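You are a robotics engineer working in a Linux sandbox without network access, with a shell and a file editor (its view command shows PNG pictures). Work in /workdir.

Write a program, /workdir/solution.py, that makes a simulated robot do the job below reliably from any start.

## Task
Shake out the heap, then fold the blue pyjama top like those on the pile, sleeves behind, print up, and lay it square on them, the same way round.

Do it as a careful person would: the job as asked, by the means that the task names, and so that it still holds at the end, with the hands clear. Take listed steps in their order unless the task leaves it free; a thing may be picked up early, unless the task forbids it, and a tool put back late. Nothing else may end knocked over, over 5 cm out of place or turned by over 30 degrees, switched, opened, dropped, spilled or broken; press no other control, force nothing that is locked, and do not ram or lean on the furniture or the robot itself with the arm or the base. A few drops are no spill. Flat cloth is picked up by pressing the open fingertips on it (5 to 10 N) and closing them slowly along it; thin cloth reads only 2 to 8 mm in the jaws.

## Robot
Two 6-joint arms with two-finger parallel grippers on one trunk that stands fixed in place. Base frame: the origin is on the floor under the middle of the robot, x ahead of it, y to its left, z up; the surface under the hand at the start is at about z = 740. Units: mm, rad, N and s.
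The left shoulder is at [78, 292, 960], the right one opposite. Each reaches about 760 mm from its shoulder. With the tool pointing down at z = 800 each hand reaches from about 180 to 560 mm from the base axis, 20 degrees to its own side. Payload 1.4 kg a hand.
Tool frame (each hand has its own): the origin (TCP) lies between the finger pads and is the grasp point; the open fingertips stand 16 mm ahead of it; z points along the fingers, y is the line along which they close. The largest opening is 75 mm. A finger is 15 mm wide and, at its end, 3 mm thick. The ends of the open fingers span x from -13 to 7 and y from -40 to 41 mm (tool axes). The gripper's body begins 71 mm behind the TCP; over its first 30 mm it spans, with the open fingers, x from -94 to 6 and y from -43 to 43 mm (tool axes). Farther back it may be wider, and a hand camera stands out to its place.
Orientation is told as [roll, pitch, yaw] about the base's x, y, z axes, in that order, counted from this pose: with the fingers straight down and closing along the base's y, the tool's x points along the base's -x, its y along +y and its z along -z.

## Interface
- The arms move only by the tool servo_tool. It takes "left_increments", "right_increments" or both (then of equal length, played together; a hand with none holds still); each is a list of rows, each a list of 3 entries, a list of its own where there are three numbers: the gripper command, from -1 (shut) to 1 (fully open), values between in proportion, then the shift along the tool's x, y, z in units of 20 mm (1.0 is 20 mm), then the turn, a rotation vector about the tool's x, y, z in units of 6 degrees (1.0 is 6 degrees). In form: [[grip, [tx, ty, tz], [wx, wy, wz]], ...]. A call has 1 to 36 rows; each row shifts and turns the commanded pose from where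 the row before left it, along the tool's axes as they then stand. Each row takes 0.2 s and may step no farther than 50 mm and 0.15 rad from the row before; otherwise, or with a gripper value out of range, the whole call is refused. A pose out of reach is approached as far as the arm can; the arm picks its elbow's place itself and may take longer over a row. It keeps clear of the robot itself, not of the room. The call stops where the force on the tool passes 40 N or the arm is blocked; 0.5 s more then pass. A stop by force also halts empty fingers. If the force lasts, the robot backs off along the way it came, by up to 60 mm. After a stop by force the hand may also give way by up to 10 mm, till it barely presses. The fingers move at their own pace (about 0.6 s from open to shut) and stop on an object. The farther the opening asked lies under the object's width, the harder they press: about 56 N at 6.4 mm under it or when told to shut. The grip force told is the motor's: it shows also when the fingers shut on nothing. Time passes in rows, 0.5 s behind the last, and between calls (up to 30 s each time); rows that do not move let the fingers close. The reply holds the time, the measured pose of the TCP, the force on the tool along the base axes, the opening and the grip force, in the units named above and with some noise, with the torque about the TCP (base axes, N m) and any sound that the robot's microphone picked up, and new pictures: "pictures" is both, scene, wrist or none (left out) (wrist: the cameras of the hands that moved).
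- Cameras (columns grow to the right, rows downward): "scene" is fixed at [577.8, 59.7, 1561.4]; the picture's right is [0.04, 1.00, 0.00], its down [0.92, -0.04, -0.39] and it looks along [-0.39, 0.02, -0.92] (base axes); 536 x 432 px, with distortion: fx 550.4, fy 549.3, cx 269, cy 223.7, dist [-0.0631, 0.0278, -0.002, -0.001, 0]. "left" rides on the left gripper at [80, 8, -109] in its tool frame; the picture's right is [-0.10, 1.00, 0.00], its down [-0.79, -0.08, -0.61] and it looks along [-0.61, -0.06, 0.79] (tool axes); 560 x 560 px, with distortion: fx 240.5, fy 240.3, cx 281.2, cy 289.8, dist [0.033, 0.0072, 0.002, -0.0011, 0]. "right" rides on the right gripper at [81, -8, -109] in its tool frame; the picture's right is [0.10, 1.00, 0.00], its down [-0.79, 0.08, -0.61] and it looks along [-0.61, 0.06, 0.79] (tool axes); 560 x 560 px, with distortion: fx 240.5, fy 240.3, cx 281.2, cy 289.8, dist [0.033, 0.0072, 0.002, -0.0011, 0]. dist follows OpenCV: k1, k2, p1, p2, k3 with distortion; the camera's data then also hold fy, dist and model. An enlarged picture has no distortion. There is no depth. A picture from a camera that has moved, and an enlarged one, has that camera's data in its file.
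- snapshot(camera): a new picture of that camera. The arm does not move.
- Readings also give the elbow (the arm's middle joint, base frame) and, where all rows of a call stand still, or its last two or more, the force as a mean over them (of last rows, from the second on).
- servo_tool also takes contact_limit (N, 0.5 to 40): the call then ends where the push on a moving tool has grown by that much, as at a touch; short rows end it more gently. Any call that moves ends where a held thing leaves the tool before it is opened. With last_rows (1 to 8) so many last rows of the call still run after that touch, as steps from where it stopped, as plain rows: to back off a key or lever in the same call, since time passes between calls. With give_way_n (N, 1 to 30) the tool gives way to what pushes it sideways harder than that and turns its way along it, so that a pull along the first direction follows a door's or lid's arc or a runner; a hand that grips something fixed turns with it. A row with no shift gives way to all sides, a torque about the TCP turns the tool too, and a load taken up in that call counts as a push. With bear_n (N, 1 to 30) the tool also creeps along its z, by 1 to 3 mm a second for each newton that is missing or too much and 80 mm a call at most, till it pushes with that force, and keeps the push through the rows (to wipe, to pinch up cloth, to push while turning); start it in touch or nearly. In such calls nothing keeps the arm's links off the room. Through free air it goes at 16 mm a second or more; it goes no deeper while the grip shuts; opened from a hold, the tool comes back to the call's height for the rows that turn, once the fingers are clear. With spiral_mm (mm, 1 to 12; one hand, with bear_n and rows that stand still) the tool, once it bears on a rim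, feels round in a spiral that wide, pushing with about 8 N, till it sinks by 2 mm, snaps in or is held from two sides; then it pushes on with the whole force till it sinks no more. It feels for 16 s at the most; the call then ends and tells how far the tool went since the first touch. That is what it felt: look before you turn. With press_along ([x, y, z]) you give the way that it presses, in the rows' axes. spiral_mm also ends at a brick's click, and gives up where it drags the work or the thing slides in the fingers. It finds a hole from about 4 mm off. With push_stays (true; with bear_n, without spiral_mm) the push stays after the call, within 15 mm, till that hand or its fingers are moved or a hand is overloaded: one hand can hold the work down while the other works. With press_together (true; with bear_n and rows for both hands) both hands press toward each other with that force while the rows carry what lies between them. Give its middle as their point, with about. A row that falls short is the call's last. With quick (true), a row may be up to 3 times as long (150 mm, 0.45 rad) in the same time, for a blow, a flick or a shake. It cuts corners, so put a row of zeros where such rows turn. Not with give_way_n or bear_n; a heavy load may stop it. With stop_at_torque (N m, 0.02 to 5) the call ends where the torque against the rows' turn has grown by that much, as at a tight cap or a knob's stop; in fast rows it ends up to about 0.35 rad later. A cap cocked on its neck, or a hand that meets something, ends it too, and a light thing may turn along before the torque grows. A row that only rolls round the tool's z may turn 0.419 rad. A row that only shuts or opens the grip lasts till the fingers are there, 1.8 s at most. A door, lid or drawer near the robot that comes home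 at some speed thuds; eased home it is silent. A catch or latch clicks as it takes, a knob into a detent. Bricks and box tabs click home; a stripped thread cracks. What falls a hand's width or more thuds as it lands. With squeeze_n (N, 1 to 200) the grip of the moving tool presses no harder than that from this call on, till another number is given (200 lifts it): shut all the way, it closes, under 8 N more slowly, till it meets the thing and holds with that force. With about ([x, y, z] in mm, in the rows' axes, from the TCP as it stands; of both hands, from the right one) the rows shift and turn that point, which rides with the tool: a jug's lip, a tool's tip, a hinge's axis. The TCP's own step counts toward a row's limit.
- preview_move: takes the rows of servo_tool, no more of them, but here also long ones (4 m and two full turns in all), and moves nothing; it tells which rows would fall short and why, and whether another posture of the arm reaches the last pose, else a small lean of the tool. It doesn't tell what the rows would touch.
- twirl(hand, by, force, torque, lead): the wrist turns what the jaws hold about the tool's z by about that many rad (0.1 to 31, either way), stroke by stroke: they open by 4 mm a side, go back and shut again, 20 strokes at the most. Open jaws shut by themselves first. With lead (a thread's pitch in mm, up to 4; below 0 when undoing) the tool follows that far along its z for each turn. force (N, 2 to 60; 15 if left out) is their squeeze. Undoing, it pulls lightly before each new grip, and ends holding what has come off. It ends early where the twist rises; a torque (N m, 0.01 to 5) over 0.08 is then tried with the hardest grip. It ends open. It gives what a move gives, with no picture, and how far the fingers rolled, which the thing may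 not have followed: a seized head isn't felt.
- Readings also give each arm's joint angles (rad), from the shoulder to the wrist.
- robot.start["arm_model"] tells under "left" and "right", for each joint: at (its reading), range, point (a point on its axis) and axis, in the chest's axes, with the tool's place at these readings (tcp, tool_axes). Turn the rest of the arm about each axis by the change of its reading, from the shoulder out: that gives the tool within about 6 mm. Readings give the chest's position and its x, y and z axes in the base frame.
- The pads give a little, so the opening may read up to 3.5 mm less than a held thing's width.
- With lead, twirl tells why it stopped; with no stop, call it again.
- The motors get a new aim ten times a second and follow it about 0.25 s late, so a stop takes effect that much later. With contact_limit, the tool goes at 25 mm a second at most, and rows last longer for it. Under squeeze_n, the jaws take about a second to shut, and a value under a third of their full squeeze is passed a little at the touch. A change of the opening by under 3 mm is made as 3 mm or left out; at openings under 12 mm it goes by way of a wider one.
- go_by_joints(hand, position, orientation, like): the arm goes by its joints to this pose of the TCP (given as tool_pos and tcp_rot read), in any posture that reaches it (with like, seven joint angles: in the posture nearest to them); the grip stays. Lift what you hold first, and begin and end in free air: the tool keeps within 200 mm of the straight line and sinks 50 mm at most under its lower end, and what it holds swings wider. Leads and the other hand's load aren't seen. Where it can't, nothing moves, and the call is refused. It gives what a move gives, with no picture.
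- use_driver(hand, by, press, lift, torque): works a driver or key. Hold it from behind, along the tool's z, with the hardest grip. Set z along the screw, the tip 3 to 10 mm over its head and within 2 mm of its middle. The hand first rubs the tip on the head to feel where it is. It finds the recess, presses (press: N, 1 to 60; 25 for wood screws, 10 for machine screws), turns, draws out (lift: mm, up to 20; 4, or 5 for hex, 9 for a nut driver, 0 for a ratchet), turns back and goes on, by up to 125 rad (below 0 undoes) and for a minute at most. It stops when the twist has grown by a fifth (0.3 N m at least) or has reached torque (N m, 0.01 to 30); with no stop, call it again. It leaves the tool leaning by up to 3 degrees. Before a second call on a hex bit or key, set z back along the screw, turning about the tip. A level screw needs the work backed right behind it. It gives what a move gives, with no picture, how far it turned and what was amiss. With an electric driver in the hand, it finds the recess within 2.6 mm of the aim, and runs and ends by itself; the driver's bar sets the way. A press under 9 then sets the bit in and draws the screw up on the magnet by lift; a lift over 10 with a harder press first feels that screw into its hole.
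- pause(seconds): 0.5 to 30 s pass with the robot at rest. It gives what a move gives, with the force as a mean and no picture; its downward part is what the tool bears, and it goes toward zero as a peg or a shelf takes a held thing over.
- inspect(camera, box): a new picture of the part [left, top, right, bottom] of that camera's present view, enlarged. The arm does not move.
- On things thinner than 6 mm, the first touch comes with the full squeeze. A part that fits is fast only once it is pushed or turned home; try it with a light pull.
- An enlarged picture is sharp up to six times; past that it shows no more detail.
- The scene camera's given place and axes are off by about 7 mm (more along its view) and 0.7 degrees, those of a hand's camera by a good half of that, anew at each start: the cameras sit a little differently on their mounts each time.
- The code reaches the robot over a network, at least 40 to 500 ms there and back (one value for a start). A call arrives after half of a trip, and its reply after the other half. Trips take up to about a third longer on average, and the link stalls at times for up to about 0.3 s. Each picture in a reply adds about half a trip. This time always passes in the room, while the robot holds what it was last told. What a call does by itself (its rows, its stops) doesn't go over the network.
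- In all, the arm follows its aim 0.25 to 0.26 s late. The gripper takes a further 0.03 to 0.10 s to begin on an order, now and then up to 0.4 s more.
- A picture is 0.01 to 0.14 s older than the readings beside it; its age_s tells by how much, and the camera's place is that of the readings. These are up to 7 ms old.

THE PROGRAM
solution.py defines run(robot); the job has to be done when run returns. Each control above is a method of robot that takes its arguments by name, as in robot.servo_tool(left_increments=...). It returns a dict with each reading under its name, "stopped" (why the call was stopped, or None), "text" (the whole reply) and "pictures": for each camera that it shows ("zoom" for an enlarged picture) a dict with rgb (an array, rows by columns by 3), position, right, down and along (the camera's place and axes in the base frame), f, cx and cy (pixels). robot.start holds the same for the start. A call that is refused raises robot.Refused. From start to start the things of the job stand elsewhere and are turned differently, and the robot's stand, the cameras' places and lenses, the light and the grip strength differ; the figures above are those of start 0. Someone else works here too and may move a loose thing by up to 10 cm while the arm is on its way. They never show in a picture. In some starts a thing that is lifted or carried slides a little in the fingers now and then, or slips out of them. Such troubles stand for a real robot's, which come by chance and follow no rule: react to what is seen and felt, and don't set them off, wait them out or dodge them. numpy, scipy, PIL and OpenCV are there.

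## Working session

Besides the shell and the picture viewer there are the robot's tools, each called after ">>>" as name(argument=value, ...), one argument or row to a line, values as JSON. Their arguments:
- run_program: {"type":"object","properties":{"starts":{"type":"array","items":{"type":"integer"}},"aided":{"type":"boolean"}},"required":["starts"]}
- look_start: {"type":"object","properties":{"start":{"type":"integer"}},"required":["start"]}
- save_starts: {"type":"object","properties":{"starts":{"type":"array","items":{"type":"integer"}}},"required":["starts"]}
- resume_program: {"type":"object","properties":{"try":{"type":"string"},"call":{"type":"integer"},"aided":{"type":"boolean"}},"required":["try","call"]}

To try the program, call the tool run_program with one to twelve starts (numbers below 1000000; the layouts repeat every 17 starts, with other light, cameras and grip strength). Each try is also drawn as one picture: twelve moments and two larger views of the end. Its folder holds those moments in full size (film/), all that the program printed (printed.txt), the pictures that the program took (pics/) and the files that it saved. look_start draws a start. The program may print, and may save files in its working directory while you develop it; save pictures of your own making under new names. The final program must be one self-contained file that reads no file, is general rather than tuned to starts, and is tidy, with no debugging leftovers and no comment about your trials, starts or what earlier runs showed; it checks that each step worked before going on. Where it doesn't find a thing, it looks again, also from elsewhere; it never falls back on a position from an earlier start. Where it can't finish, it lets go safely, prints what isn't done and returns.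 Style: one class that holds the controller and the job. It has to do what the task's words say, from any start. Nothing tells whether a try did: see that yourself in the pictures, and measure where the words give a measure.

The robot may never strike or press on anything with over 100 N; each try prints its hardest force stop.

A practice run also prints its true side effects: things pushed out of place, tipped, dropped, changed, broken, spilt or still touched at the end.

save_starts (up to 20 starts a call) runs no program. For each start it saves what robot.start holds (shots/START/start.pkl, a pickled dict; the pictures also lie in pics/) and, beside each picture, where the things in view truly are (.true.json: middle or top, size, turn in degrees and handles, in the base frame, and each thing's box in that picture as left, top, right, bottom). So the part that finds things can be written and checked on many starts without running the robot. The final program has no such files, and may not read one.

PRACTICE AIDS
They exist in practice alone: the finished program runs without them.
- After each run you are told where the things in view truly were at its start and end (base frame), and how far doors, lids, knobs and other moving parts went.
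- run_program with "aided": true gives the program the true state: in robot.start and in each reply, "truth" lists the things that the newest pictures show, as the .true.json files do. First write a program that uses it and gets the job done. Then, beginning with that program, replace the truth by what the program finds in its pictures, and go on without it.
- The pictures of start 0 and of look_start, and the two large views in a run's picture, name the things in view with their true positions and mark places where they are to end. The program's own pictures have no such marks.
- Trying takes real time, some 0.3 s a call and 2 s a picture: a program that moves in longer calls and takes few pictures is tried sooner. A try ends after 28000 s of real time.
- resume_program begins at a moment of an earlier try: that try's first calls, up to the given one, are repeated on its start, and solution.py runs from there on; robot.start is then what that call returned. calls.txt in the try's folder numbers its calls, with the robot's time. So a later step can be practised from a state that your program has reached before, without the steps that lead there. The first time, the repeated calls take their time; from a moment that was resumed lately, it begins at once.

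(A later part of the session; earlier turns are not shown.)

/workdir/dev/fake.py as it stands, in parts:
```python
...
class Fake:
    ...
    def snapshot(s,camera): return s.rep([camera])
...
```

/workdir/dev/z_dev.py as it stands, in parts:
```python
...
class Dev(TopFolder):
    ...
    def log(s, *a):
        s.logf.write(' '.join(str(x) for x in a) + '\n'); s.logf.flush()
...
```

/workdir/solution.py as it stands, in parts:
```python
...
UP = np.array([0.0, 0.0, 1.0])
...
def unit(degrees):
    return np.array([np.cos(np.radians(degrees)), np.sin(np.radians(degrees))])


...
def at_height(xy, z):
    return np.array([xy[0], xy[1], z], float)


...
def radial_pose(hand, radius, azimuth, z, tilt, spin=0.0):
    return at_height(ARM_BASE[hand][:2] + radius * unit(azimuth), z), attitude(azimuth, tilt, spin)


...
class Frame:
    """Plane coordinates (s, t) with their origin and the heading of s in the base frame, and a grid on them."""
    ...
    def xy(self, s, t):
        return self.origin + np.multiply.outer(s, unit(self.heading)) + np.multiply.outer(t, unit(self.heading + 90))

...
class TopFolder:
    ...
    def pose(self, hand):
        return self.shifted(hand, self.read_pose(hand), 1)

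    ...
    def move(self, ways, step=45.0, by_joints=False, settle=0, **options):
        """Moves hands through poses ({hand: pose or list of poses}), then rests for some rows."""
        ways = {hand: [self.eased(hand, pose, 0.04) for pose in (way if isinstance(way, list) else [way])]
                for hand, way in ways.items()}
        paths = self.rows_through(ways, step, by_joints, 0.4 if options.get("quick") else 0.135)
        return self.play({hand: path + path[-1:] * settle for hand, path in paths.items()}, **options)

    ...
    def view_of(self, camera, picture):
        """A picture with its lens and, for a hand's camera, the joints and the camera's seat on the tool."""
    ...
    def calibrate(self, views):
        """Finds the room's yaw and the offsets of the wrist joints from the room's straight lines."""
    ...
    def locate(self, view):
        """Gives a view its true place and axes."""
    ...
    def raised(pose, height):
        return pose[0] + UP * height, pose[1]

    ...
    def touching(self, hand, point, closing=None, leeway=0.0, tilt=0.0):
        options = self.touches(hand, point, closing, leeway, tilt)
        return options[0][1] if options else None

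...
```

```bash
cd /workdir; OMP_NUM_THREADS=1 python3 dev/stage.py 015 '3,5,11,13,14,15,28,4' flat 2 4; cp tmp/a.png tmp/b.png; OMP_NUM_THREADS=1 python3 dev/stage.py 015 '5,11,14,28' side,hem 2.5 5; cat shots/0/pics/*.true.json | head -80
```

```text
{"time_s": 0.0, "things": [{"name": "blue pyjama top", "centre": [461.0, 95.0, 771.0], "corners": [[514.0, -23.0, 751.0], [562.0, 51.0, 742.0], [400.0, 189.0, 746.0], [359.0, 142.0, 744.0]], "top_z": 849.0, "own_corners": [[383.0, 87.0, 741.0], [456.0, 97.0, 742.0], [514.0, -6.0, 741.0], [406.0, 169.0, 741.0]], "lies_open": 0.2, "neck": [546.0, 72.0, 745.0], "box": [191, 222, 289, 321]}]}{"time_s": 0.0, "things": [{"name": "blue pyjama top", "centre": [461.0, 95.0, 771.0], "corners": [[514.0, -23.0, 751.0], [562.0, 51.0, 742.0], [400.0, 189.0, 746.0], [359.0, 142.0, 744.0]], "top_z": 849.0, "own_corners": [[383.0, 87.0, 741.0], [456.0, 97.0, 742.0], [514.0, -6.0, 741.0], [406.0, 169.0, 741.0]], "lies_open": 0.2, "neck": [546.0, 72.0, 745.0], "box": [293, 248, 434, 346]}]}{"time_s": 0.0, "things": [{"name": "blue pyjama top", "centre": [461.0, 95.0, 771.0], "corners": [[514.0, -23.0, 751.0], [562.0, 51.0, 742.0], [400.0, 189.0, 746.0], [359.0, 142.0, 744.0]], "top_z": 849.0, "own_corners": [[383.0, 87.0, 741.0], [456.0, 97.0, 742.0], [514.0, -6.0, 741.0], [406.0, 169.0, 741.0]], "lies_open": 0.2, "neck": [546.0, 72.0, 745.0], "box": [205, 298, 348, 444]}]}
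```

View /workdir/tmp/b.png

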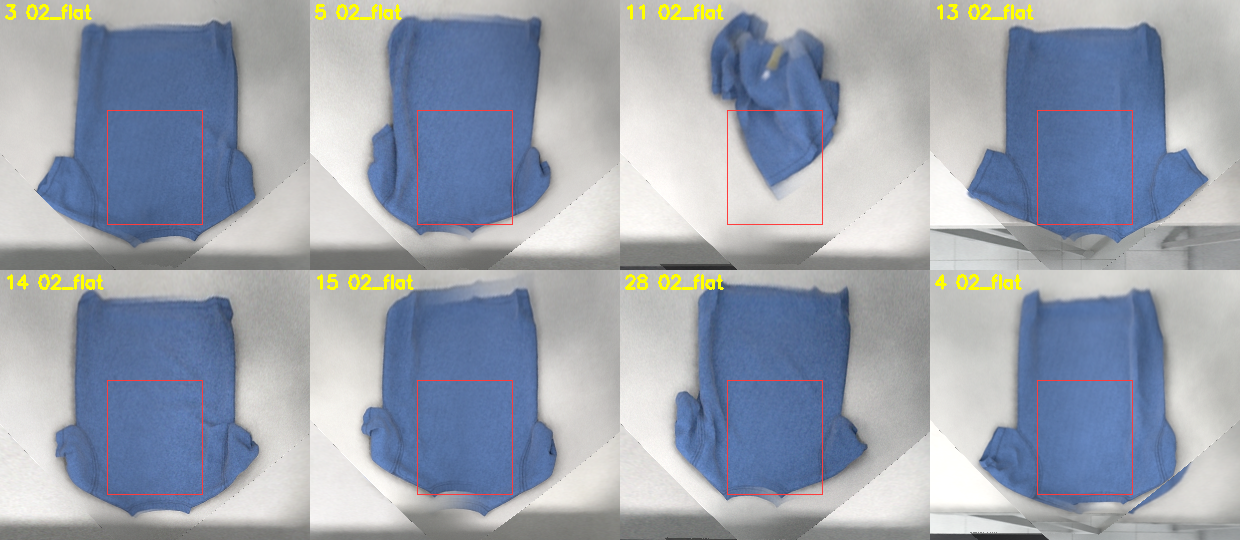

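View /workdir/tmp/a.png

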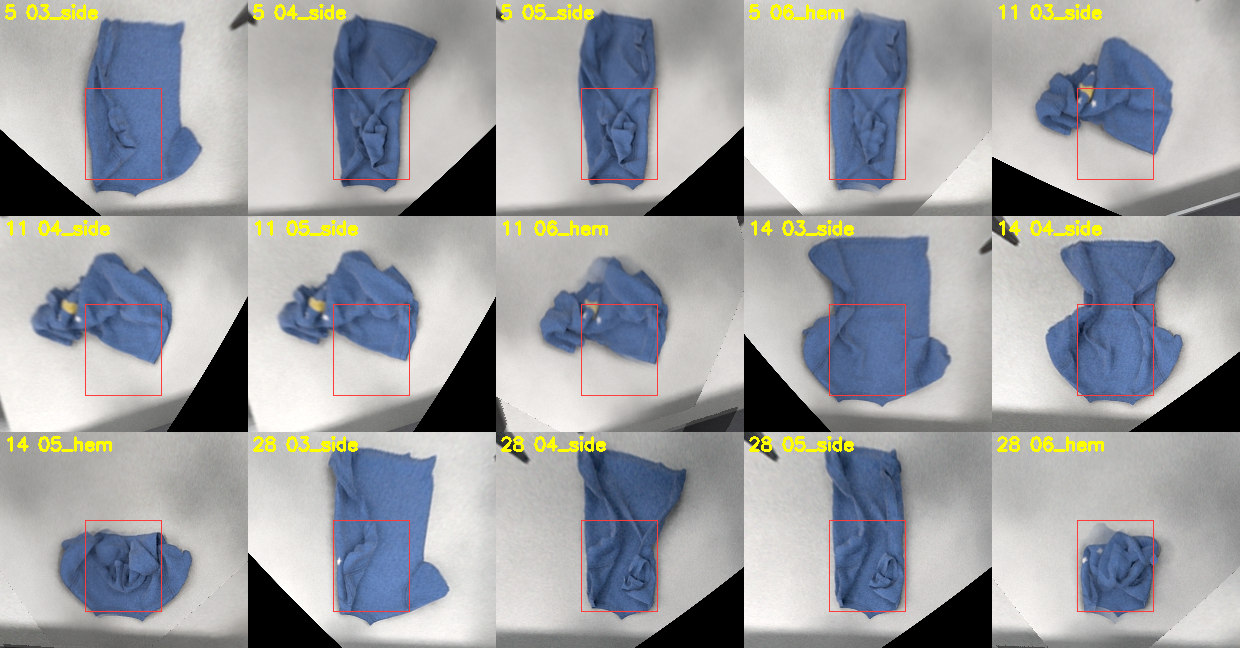

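```bash
cd /workdir
cat > dev/common.py <<'E'
class Exp0(Dev):
    def survey(s):
        views = [s.view_of(c, p) for c, p in s.reply['pictures'].items() if c != 'scene']; s.truth_pile = None
        for l, r in [((330, -5, 1030, 12, 30), (330, -10, 1030, 12, -30)), ((380, -35, 1060, 23, -30), (320, -55, 1060, 15, 30)), ((220, -25, 1110, 32), (220, 25, 1110, 32))]:
            s.move(dict(left=radial_pose('left', *l), right=radial_pose('right', *r)), by_joints=True, settle=1, pictures='wrist')
            views += [s.view_of(c, p) for c, p in s.reply['pictures'].items()]
            for t in s.reply.get('truth', []):
                if 'orange' in t['name']: s.truth_pile = t
        s.calibrate(views)
        return [s.locate(v) for v in views]
    def T(s, key='blue'):
        for t in s.reply.get('truth', []):
            if key in t['name']: s.log('   T', {k: v for k, v in t.items() if k not in ('box',)})
    def park(s, h):
        s.move({h: radial_pose(h, 230, 0, 1090, 25)}, by_joints=True)
E
cat > dev/push1.py <<'E'
def run(robot):
    s = Exp0(robot); V = VAR[s.N]; s.log(s.N, V); h = 'right'
    views = s.survey(); p = s.truth_pile; s.log(p); c = p['yaw'] + 90; Q = Frame(p['centre'], c)
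    def show():
        robot.snapshot(camera='right'); s.reply = robot.snapshot(camera='right'); s.T('orange'); s.T('green')
    if V == 'side':
        g = s.touching(h, at_height(Q.xy(0, -125), 748), c, 0); d = at_height(unit(c + 90), 0)
        s.move({h: s.raised(g, 90)}, by_joints=True); s.move({h: g}, step=25, settle=2); show()
        for k in (60, 120, 180):
            s.move({h: (g[0] + k * d, g[1])}, step=12, settle=2); show()
        s.move({h: [(g[0] + 150 * d, g[1]), (g[0] + 150 * d + 150 * UP, g[1])]}); show()
    if V == 'near':
        g = s.touching(h, at_height(Q.xy(-145, 0), 748), c + 90, 0, 20); d = at_height(unit(c), 0)
        s.move({h: s.raised(g, 90)}, by_joints=True); s.move({h: g}, step=25, settle=2); show()
        for k in (60, 120):
            s.move({h: (g[0] + k * d, g[1])}, step=12, settle=2); show()
        s.move({h: [(g[0] + 90 * d, g[1]), (g[0] + 90 * d + 150 * UP, g[1])]}); show()
    if V[:3] == 'top':
        g = s.touching(h, at_height(Q.xy(-50, 0), 782), None); d = at_height(unit(110), 0); dep = float(V[3:])
        s.move({h: s.raised(g, 60)}, by_joints=True); s.move({h: s.raised(g, -dep)}, step=15, settle=2); show()
        for k in (60, 120, 180):
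            s.move({h: (g[0] + k * d - dep * UP, g[1])}, step=12, settle=2); show()
        s.move({h: s.raised(s.pose(h), 150)}); show()
VAR = {6: 'side', 3: 'side', 20: 'near', 23: 'top6', 4: 'top15', 21: 'top30'}
E
cat > dev/mk.sh <<'E'
#!/bin/bash
cd /workdir; cat dev/[a-y]_*.py dev/z_dev.py dev/common.py dev/$1.py > solution.py; python3 -m pyflakes solution.py 2>/dev/null; python3 -c "import ast;ast.parse(open('solution.py').read())"
E
dev/mk.sh push1; for n in 6 3 20 23 4; do OMP_NUM_THREADS=1 python3 dev/fake.py $n 2>&1 | tail -3; done
```

```text
6 ok t 22
3 ok t 22
20 ok t 19
23 ok t 21
4 ok t 21
```

>>> run_program(
  starts=[6,3,20,23,4,21],
  aided=true,
)

```text
start 6: the program ran to its end; ended at 30 s after 19 calls; force stops 0; side effects: pyjama pile was pushed out of place; picture: runs/016_start6/film.png
truly, at the start (base frame, mm): blue pyjama top middle [521.0, 175.0, 771.0], its own corners (two of the hem, then the upper outer ends) [[443.0, 182.0, 741.0], [516.0, 178.0, 742.0], [553.0, 66.0, 741.0], [481.0, 259.0, 741.0]], the middle of its top edge [600.0, 136.0, 745.0], 21% lying open
truly, at the end (base frame, mm): blue pyjama top middle [521.0, 175.0, 771.0], its own corners (two of the hem, then the upper outer ends) [[443.0, 182.0, 741.0], [516.0, 178.0, 742.0], [553.0, 66.0, 741.0], [481.0, 259.0, 741.0]], the middle of its top edge [600.0, 136.0, 745.0], 21% lying open; folded orange pyjama top middle [427.0, -310.0, 771.0], turned -83.0 degrees; folded green pyjama top middle [427.0, -308.0, 750.0], turned -84.0 degrees

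start 3: the program ran to its end; ended at 35 s after 19 calls; force stops 0; side effects: pyjama pile was pushed out of place; picture: runs/016_start3/film.png
truly, at the start (base frame, mm): blue pyjama top middle [360.0, 139.0, 771.0], its own corners (two of the hem, then the upper outer ends) [[291.0, 101.0, 741.0], [354.0, 139.0, 742.0], [447.0, 66.0, 741.0], [280.0, 186.0, 741.0]], the middle of its top edge [447.0, 151.0, 745.0], 21% lying open
truly, at the end (base frame, mm): blue pyjama top middle [360.0, 139.0, 771.0], its own corners (two of the hem, then the upper outer ends) [[291.0, 101.0, 741.0], [354.0, 139.0, 742.0], [447.0, 66.0, 741.0], [280.0, 186.0, 741.0]], the middle of its top edge [447.0, 151.0, 745.0], 21% lying open; folded orange pyjama top middle [451.0, -374.0, 771.0], turned -118.0 degrees; folded green pyjama top middle [446.0, -370.0, 750.0], turned -119.0 degrees

start 20: the program crashed; ended at 10 s after 3 calls; force stops 0; side effects: none; picture: runs/016_start20/film.png
truly, at the start (base frame, mm): blue pyjama top middle [360.0, 139.0, 771.0], its own corners (two of the hem, then the upper outer ends) [[291.0, 101.0, 741.0], [354.0, 139.0, 742.0], [447.0, 66.0, 741.0], [280.0, 186.0, 741.0]], the middle of its top edge [447.0, 151.0, 745.0], 21% lying open
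truly, at the end (base frame, mm): blue pyjama top middle [360.0, 139.0, 771.0], its own corners (two of the hem, then the upper outer ends) [[291.0, 101.0, 741.0], [354.0, 139.0, 742.0], [447.0, 66.0, 741.0], [280.0, 186.0, 741.0]], the middle of its top edge [447.0, 151.0, 745.0], 21% lying open
Traceback (most recent call last):
  File "solution.py", line 672, in run
    s.move({h: s.raised(g, 90)}, by_joints=True); s.move({h: g}, step=25, settle=2); show()
               ~~~~~~~~^^^^^^^
  File "solution.py", line 539, in raised
    return pose[0] + UP * height, pose[1]
           ~~~~^^^
TypeError: 'NoneType' object is not subscriptable

start 23: the program crashed; ended at 32 s after 16 calls; force stops 0; side effects: pyjama pile was pushed out of place; pyjama pile is still touched; picture: runs/016_start23/film.png
truly, at the start (base frame, mm): blue pyjama top middle [521.0, 175.0, 771.0], its own corners (two of the hem, then the upper outer ends) [[443.0, 182.0, 741.0], [516.0, 178.0, 742.0], [553.0, 66.0, 741.0], [481.0, 259.0, 741.0]], the middle of its top edge [600.0, 136.0, 745.0], 21% lying open
truly, at the end (base frame, mm): blue pyjama top middle [521.0, 175.0, 771.0], its own corners (two of the hem, then the upper outer ends) [[443.0, 182.0, 741.0], [516.0, 178.0, 742.0], [553.0, 66.0, 741.0], [481.0, 259.0, 741.0]], the middle of its top edge [600.0, 136.0, 745.0], 21% lying open; folded orange pyjama top middle [389.0, -336.0, 769.0], turned -92.0 degrees; folded green pyjama top middle [391.0, -346.0, 750.0], turned -95.0 degrees
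Traceback (most recent call last):
  File "solution.py", line 681, in run
    s.move({h: s.raised(s.pose(h), 150)}); show()
                        ~~~~~~^^^
  File "solution.py", line 180, in pose
    return self.shifted(hand, self.read_pose(hand), 1)
                              ~~~~~~~~~~~~~~^^^^^^
  File "solution.py", line 169, in read_pose
    rotation = Rotation.from_euler("xyz", self.reply[hand + "_tcp_rot"]).as_matrix() @ FINGERS_DOWN
                                          ~~~~~~~~~~^^^^^^^^^^^^^^^^^^^
KeyError: 'right_tcp_rot'

start 4: the program crashed; ended at 26 s after 16 calls; force stops 0; side effects: pyjama pile was pushed out of place; pyjama pile is still touched; picture: runs/016_start4/film.png
truly, at the start (base frame, mm): blue pyjama top middle [475.0, 56.0, 771.0], its own corners (two of the hem, then the upper outer ends) [[398.0, 42.0, 741.0], [470.0, 58.0, 742.0], [536.0, -40.0, 741.0], [414.0, 126.0, 741.0]], the middle of its top edge [562.0, 40.0, 745.0], 21% lying open
truly, at the end (base frame, mm): blue pyjama top middle [475.0, 56.0, 771.0], its own corners (two of the hem, then the upper outer ends) [[398.0, 42.0, 741.0], [470.0, 58.0, 742.0], [536.0, -40.0, 741.0], [414.0, 126.0, 741.0]], the middle of its top edge [562.0, 40.0, 745.0], 21% lying open; folded orange pyjama top middle [377.0, -449.0, 768.0], turned -116.0 degrees; folded green pyjama top middle [375.0, -441.0, 750.0], turned -118.0 degrees
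Traceback (most recent call last):
  File "solution.py", line 681, in run
    s.move({h: s.raised(s.pose(h), 150)}); show()
                        ~~~~~~^^^
  File "solution.py", line 180, in pose
    return self.shifted(hand, self.read_pose(hand), 1)
                              ~~~~~~~~~~~~~~^^^^^^
  File "solution.py", line 169, in read_pose
    rotation = Rotation.from_euler("xyz", self.reply[hand + "_tcp_rot"]).as_matrix() @ FINGERS_DOWN
                                          ~~~~~~~~~~^^^^^^^^^^^^^^^^^^^
KeyError: 'right_tcp_rot'

start 21: the program crashed; ended at 32 s after 16 calls; force stops 0; side effects: pyjama pile was pushed out of place; pyjama pile is still touched; picture: runs/016_start21/film.png
truly, at the start (base frame, mm): blue pyjama top middle [475.0, 56.0, 771.0], its own corners (two of the hem, then the upper outer ends) [[398.0, 42.0, 741.0], [470.0, 58.0, 742.0], [536.0, -40.0, 741.0], [414.0, 126.0, 741.0]], the middle of its top edge [562.0, 40.0, 745.0], 21% lying open
truly, at the end (base frame, mm): blue pyjama top middle [475.0, 56.0, 771.0], its own corners (two of the hem, then the upper outer ends) [[398.0, 42.0, 741.0], [470.0, 58.0, 742.0], [536.0, -40.0, 741.0], [414.0, 126.0, 741.0]], the middle of its top edge [562.0, 40.0, 745.0], 21% lying open; folded orange pyjama top middle [400.0, -471.0, 768.0], turned -116.0 degrees; folded green pyjama top middle [399.0, -463.0, 750.0], turned -118.0 degrees
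Traceback (most recent call last):
  File "solution.py", line 681, in run
    s.move({h: s.raised(s.pose(h), 150)}); show()
                        ~~~~~~^^^
  File "solution.py", line 180, in pose
    return self.shifted(hand, self.read_pose(hand), 1)
                              ~~~~~~~~~~~~~~^^^^^^
  File "solution.py", line 169, in read_pose
    rotation = Rotation.from_euler("xyz", self.reply[hand + "_tcp_rot"]).as_matrix() @ FINGERS_DOWN
                                          ~~~~~~~~~~^^^^^^^^^^^^^^^^^^^
KeyError: 'right_tcp_rot'
```

```bash
cd /workdir; for k in 6 3 23 4 21; do echo "== $k"; tail -n +5 runs/016_start$k/log.txt | sed -e "s/'name': 'folded //; s/pyjama top'//; s/'handles.*//" | cut -c1-230; done
```

```text
== 6
{orange , 'centre': [440.0, -460.0, 771.0], 'size': [189.0, 229.0, 21.0], 'yaw': -86.0, 'tilt': 0, 'foot_top_z': [761.0, 782.0]}
t 18.2 real 20  | r [ 449 -582  854] e[-2  0  3] F[-1  2  0] g74.9
t 20.0 real 21  | r [ 449 -582  764] e[ 0 -2  9] F[-4  2  2] g74.9
   T {orange , 'centre': [440.0, -460.0, 771.0], 'size': [189.0, 229.0, 21.0], 'yaw': -86.0, 'tilt': 0, 'foot_top_z': [761.0, 782.0]}
   T {green , 'centre': [440.0, -455.0, 750.0], 'size': [189.0, 229.0, 21.0], 'yaw': -89.0, 'tilt': 0, 'foot_top_z': [738.0, 762.0]}
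t 22.5 real 24  | r [ 444 -522  764] e[-2 -2 -5] F[ 4 -4 -2] g74.9
   T {orange , 'centre': [436.0, -429.0, 771.0], 'size': [189.0, 229.0, 21.0], 'yaw': -83.0, 'tilt': 0, 'foot_top_z': [761.0, 782.0]}
   T {green , 'centre': [437.0, -426.0, 750.0], 'size': [189.0, 229.0, 21.0], 'yaw': -86.0, 'tilt': 0, 'foot_top_z': [738.0, 762.0]}
t 25.1 real 29  | r [ 440 -462  764] e[-1 -3 -5] F[ 4 -3 -2] g74.9
   T {orange , 'centre': [432.0, -369.0, 771.0], 'size': [189.0, 229.0, 21.0], 'yaw': -83.0, 'tilt': 0, 'foot_top_z': [761.0, 782.0]}
   T {green , 'centre': [431.0, -367.0, 750.0], 'size': [189.0, 229.0, 21.0], 'yaw': -84.0, 'tilt': 0, 'foot_top_z': [738.0, 762.0]}
t 27.6 real 33  | r [ 436 -402  764] e[-1 -3 -4] F[ 6 -4 -2] g74.9
   T {orange , 'centre': [427.0, -310.0, 771.0], 'size': [189.0, 229.0, 21.0], 'yaw': -83.0, 'tilt': 0, 'foot_top_z': [761.0, 782.0]}
   T {green , 'centre': [427.0, -308.0, 750.0], 'size': [189.0, 229.0, 21.0], 'yaw': -84.0, 'tilt': 0, 'foot_top_z': [738.0, 762.0]}
t 29.6 real 36  | r [ 438 -432  914] e[-1  1 -9] F[ 0  1 -3] g74.9
   T {orange , 'centre': [427.0, -310.0, 771.0], 'size': [189.0, 229.0, 21.0], 'yaw': -83.0, 'tilt': 0, 'foot_top_z': [761.0, 782.0]}
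   T {green , 'centre': [427.0, -308.0, 750.0], 'size': [189.0, 229.0, 21.0], 'yaw': -84.0, 'tilt': 0, 'foot_top_z': [738.0, 762.0]}
== 3
{orange , 'centre': [375.0, -511.0, 771.0], 'size': [189.0, 229.0, 21.0], 'yaw': -121.0, 'tilt': 0, 'foot_top_z': [761.0, 782.0]}
t 19.0 real 20  | r [ 312 -616  854] e[-6  1  2] F[ 0 -1  0] g74.9
t 21.0 real 21  | r [ 312 -616  764] e[-2 -4  8] F[-1  0  2] g74.9
   T {orange , 'centre': [375.0, -511.0, 771.0], 'size': [189.0, 229.0, 21.0], 'yaw': -121.0, 'tilt': 0, 'foot_top_z': [761.0, 782.0]}
   T {green , 'centre': [374.0, -502.0, 750.0], 'size': [189.0, 229.0, 21.0], 'yaw': -124.0, 'tilt': 0, 'foot_top_z': [738.0, 762.0]}
t 24.4 real 25  | r [ 343 -564  764] e[-3 -2 -5] F[ 1 -4 -2] g74.9
   T {orange , 'centre': [393.0, -477.0, 771.0], 'size': [189.0, 229.0, 21.0], 'yaw': -118.0, 'tilt': 0, 'foot_top_z': [761.0, 782.0]}
   T {green , 'centre': [388.0, -473.0, 750.0], 'size': [189.0, 229.0, 21.0], 'yaw': -120.0, 'tilt': 0, 'foot_top_z': [738.0, 762.0]}
t 27.9 real 31  | r [ 374 -513  764] e[-3  0 -4] F[ 1 -2 -1] g74.9
   T {orange , 'centre': [422.0, -424.0, 771.0], 'size': [189.0, 229.0, 21.0], 'yaw': -117.0, 'tilt': 0, 'foot_top_z': [761.0, 782.0]}
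   T {green , 'centre': [417.0, -420.0, 750.0], 'size': [189.0, 229.0, 21.0], 'yaw': -119.0, 'tilt': 0, 'foot_top_z': [738.0, 762.0]}
t 31.3 real 36  | r [ 405 -461  764] e[-5 -1 -4] F[ 2 -3 -1] g74.9
   T {orange , 'centre': [451.0, -374.0, 771.0], 'size': [189.0, 229.0, 21.0], 'yaw': -118.0, 'tilt': 0, 'foot_top_z': [761.0, 782.0]}
   T {green , 'centre': [446.0, -370.0, 750.0], 'size': [189.0, 229.0, 21.0], 'yaw': -119.0, 'tilt': 0, 'foot_top_z': [738.0, 762.0]}
t 34.0 real 40  | r [ 389 -487  914] e[ -1   0 -10] F[ 0  1 -3] g74.9
   T {orange , 'centre': [451.0, -374.0, 771.0], 'size': [189.0, 229.0, 21.0], 'yaw': -118.0, 'tilt': 0, 'foot_top_z': [761.0, 782.0]}
   T {green , 'centre': [446.0, -370.0, 750.0], 'size': [189.0, 229.0, 21.0], 'yaw': -119.0, 'tilt': 0, 'foot_top_z': [738.0, 762.0]}
== 23
{orange , 'centre': [440.0, -460.0, 771.0], 'size': [189.0, 229.0, 21.0], 'yaw': -86.0, 'tilt': 0, 'foot_top_z': [761.0, 782.0]}
t 17.7 real 20  | r [ 387 -462  858] e[-2  4  4] F[ 1 -1  0] g75.0
t 20.0 real 21  | r [ 387 -462  792] e[4 0 7] F[0 0 2] g75.0
   T {orange , 'centre': [440.0, -460.0, 771.0], 'size': [189.0, 229.0, 21.0], 'yaw': -86.0, 'tilt': 0, 'foot_top_z': [761.0, 782.0]}
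   T {green , 'centre': [440.0, -455.0, 750.0], 'size': [189.0, 229.0, 21.0], 'yaw': -89.0, 'tilt': 0, 'foot_top_z': [738.0, 762.0]}
t 23.5 real 26  | r [ 367 -406  792] e[ 5 -6  3] F[ 4 -2  0] g75.0
   T {orange , 'centre': [429.0, -436.0, 770.0], 'size': [189.0, 229.0, 21.0], 'yaw': -89.0, 'tilt': 0, 'foot_top_z': [760.0, 781.0]}
   T {green , 'centre': [429.0, -437.0, 750.0], 'size': [189.0, 229.0, 21.0], 'yaw': -91.0, 'tilt': 0, 'foot_top_z': [738.0, 762.0]}
t 27.0 real 32  | r [ 346 -349  792] e[ 4 -5  2] F[ 4 -2  1] g75.0
   T {orange , 'centre': [409.0, -390.0, 770.0], 'size': [189.0, 229.0, 21.0], 'yaw': -92.0, 'tilt': 0, 'foot_top_z': [760.0, 780.0]}
   T {green , 'centre': [411.0, -397.0, 750.0], 'size': [189.0, 229.0, 21.0], 'yaw': -94.0, 'tilt': 0, 'foot_top_z': [738.0, 762.0]}
t 30.6 real 37  | r [ 326 -293  792] e[ 4 -4  1] F[ 4 -2  1] g74.9
   T {orange , 'centre': [389.0, -336.0, 769.0], 'size': [189.0, 229.0, 21.0], 'yaw': -92.0, 'tilt': 0, 'foot_top_z': [759.0, 780.0]}
   T {green , 'centre': [391.0, -346.0, 750.0], 'size': [189.0, 229.0, 21.0], 'yaw': -95.0, 'tilt': 0, 'foot_top_z': [738.0, 762.0]}
== 4
{orange , 'centre': [423.0, -600.0, 771.0], 'size': [189.0, 229.0, 21.0], 'yaw': -116.0, 'tilt': 0, 'foot_top_z': [761.0, 782.0]}
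t 16.5 real 17  | r [ 376 -576  858] e[-3  3  4] F[-8  8 -1] g74.9
t 18.5 real 19  | r [ 376 -576  783] e[ 2 -2 13] F[1 0 4] g74.9
   T {orange , 'centre': [423.0, -600.0, 770.0], 'size': [189.0, 229.0, 21.0], 'yaw': -116.0, 'tilt': 0, 'foot_top_z': [760.0, 780.0]}
   T {green , 'centre': [421.0, -591.0, 750.0], 'size': [189.0, 229.0, 21.0], 'yaw': -118.0, 'tilt': 0, 'foot_top_z': [738.0, 762.0]}
t 21.0 real 23  | r [ 355 -520  783] e[ 12 -17  10] F[ 2 -5  5] g74.9
   T {orange , 'centre': [413.0, -562.0, 769.0], 'size': [189.0, 229.0, 21.0], 'yaw': -115.0, 'tilt': 0, 'foot_top_z': [758.0, 779.0]}
   T {green , 'centre': [412.0, -554.0, 750.0], 'size': [189.0, 229.0, 21.0], 'yaw': -118.0, 'tilt': 0, 'foot_top_z': [738.0, 762.0]}
t 23.3 real 27  | r [ 335 -463  783] e[ 14 -17   9] F[ 3 -4  5] g74.9
   T {orange , 'centre': [395.0, -506.0, 769.0], 'size': [189.0, 229.0, 21.0], 'yaw': -115.0, 'tilt': 0, 'foot_top_z': [758.0, 779.0]}
   T {green , 'centre': [394.0, -497.0, 750.0], 'size': [189.0, 229.0, 21.0], 'yaw': -118.0, 'tilt': 0, 'foot_top_z': [738.0, 762.0]}
t 25.8 real 32  | r [ 314 -407  783] e[ 16 -16   8] F[ 3 -5  7] g74.9
   T {orange , 'centre': [377.0, -449.0, 768.0], 'size': [189.0, 229.0, 21.0], 'yaw': -116.0, 'tilt': 0, 'foot_top_z': [758.0, 779.0]}
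   T {green , 'centre': [375.0, -441.0, 750.0], 'size': [189.0, 229.0, 21.0], 'yaw': -118.0, 'tilt': 0, 'foot_top_z': [738.0, 762.0]}
== 21
{orange , 'centre': [423.0, -600.0, 771.0], 'size': [189.0, 229.0, 21.0], 'yaw': -116.0, 'tilt': 0, 'foot_top_z': [761.0, 782.0]}
t 17.8 real 19  | r [ 376 -576  858] e[-2  5  2] F[-4  4  0] g75.0
t 20.3 real 21  | r [ 376 -576  768] e[ 4 -3 24] F[0 0 8] g75.0
   T {orange , 'centre': [423.0, -600.0, 768.0], 'size': [189.0, 229.0, 21.0], 'yaw': -116.0, 'tilt': 0, 'foot_top_z': [758.0, 779.0]}
   T {green , 'centre': [421.0, -591.0, 750.0], 'size': [189.0, 229.0, 21.0], 'yaw': -118.0, 'tilt': 0, 'foot_top_z': [738.0, 762.0]}
t 24.0 real 27  | r [ 355 -520  768] e[ 23 -31  23] F[ 0 -5 10] g74.8
   T {orange , 'centre': [423.0, -577.0, 768.0], 'size': [189.0, 229.0, 21.0], 'yaw': -117.0, 'tilt': 0, 'foot_top_z': [758.0, 779.0]}
   T {green , 'centre': [421.0, -569.0, 750.0], 'size': [189.0, 229.0, 21.0], 'yaw': -119.0, 'tilt': 0, 'foot_top_z': [738.0, 762.0]}
t 27.5 real 33  | r [ 335 -463  768] e[ 33 -34  22] F[ 4 -6 11] g74.8
   T {orange , 'centre': [412.0, -524.0, 768.0], 'size': [189.0, 229.0, 21.0], 'yaw': -116.0, 'tilt': 0, 'foot_top_z': [758.0, 778.0]}
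   T {green , 'centre': [411.0, -516.0, 750.0], 'size': [189.0, 229.0, 21.0], 'yaw': -119.0, 'tilt': 0, 'foot_top_z': [738.0, 762.0]}
t 31.0 real 38  | r [ 314 -407  768] e[ 41 -36  22] F[ 3 -6 13] g74.8
   T {orange , 'centre': [400.0, -471.0, 768.0], 'size': [189.0, 229.0, 21.0], 'yaw': -116.0, 'tilt': 0, 'foot_top_z': [758.0, 778.0]}
   T {green , 'centre': [399.0, -463.0, 750.0], 'size': [189.0, 229.0, 21.0], 'yaw': -118.0, 'tilt': 0, 'foot_top_z': [738.0, 762.0]}
```

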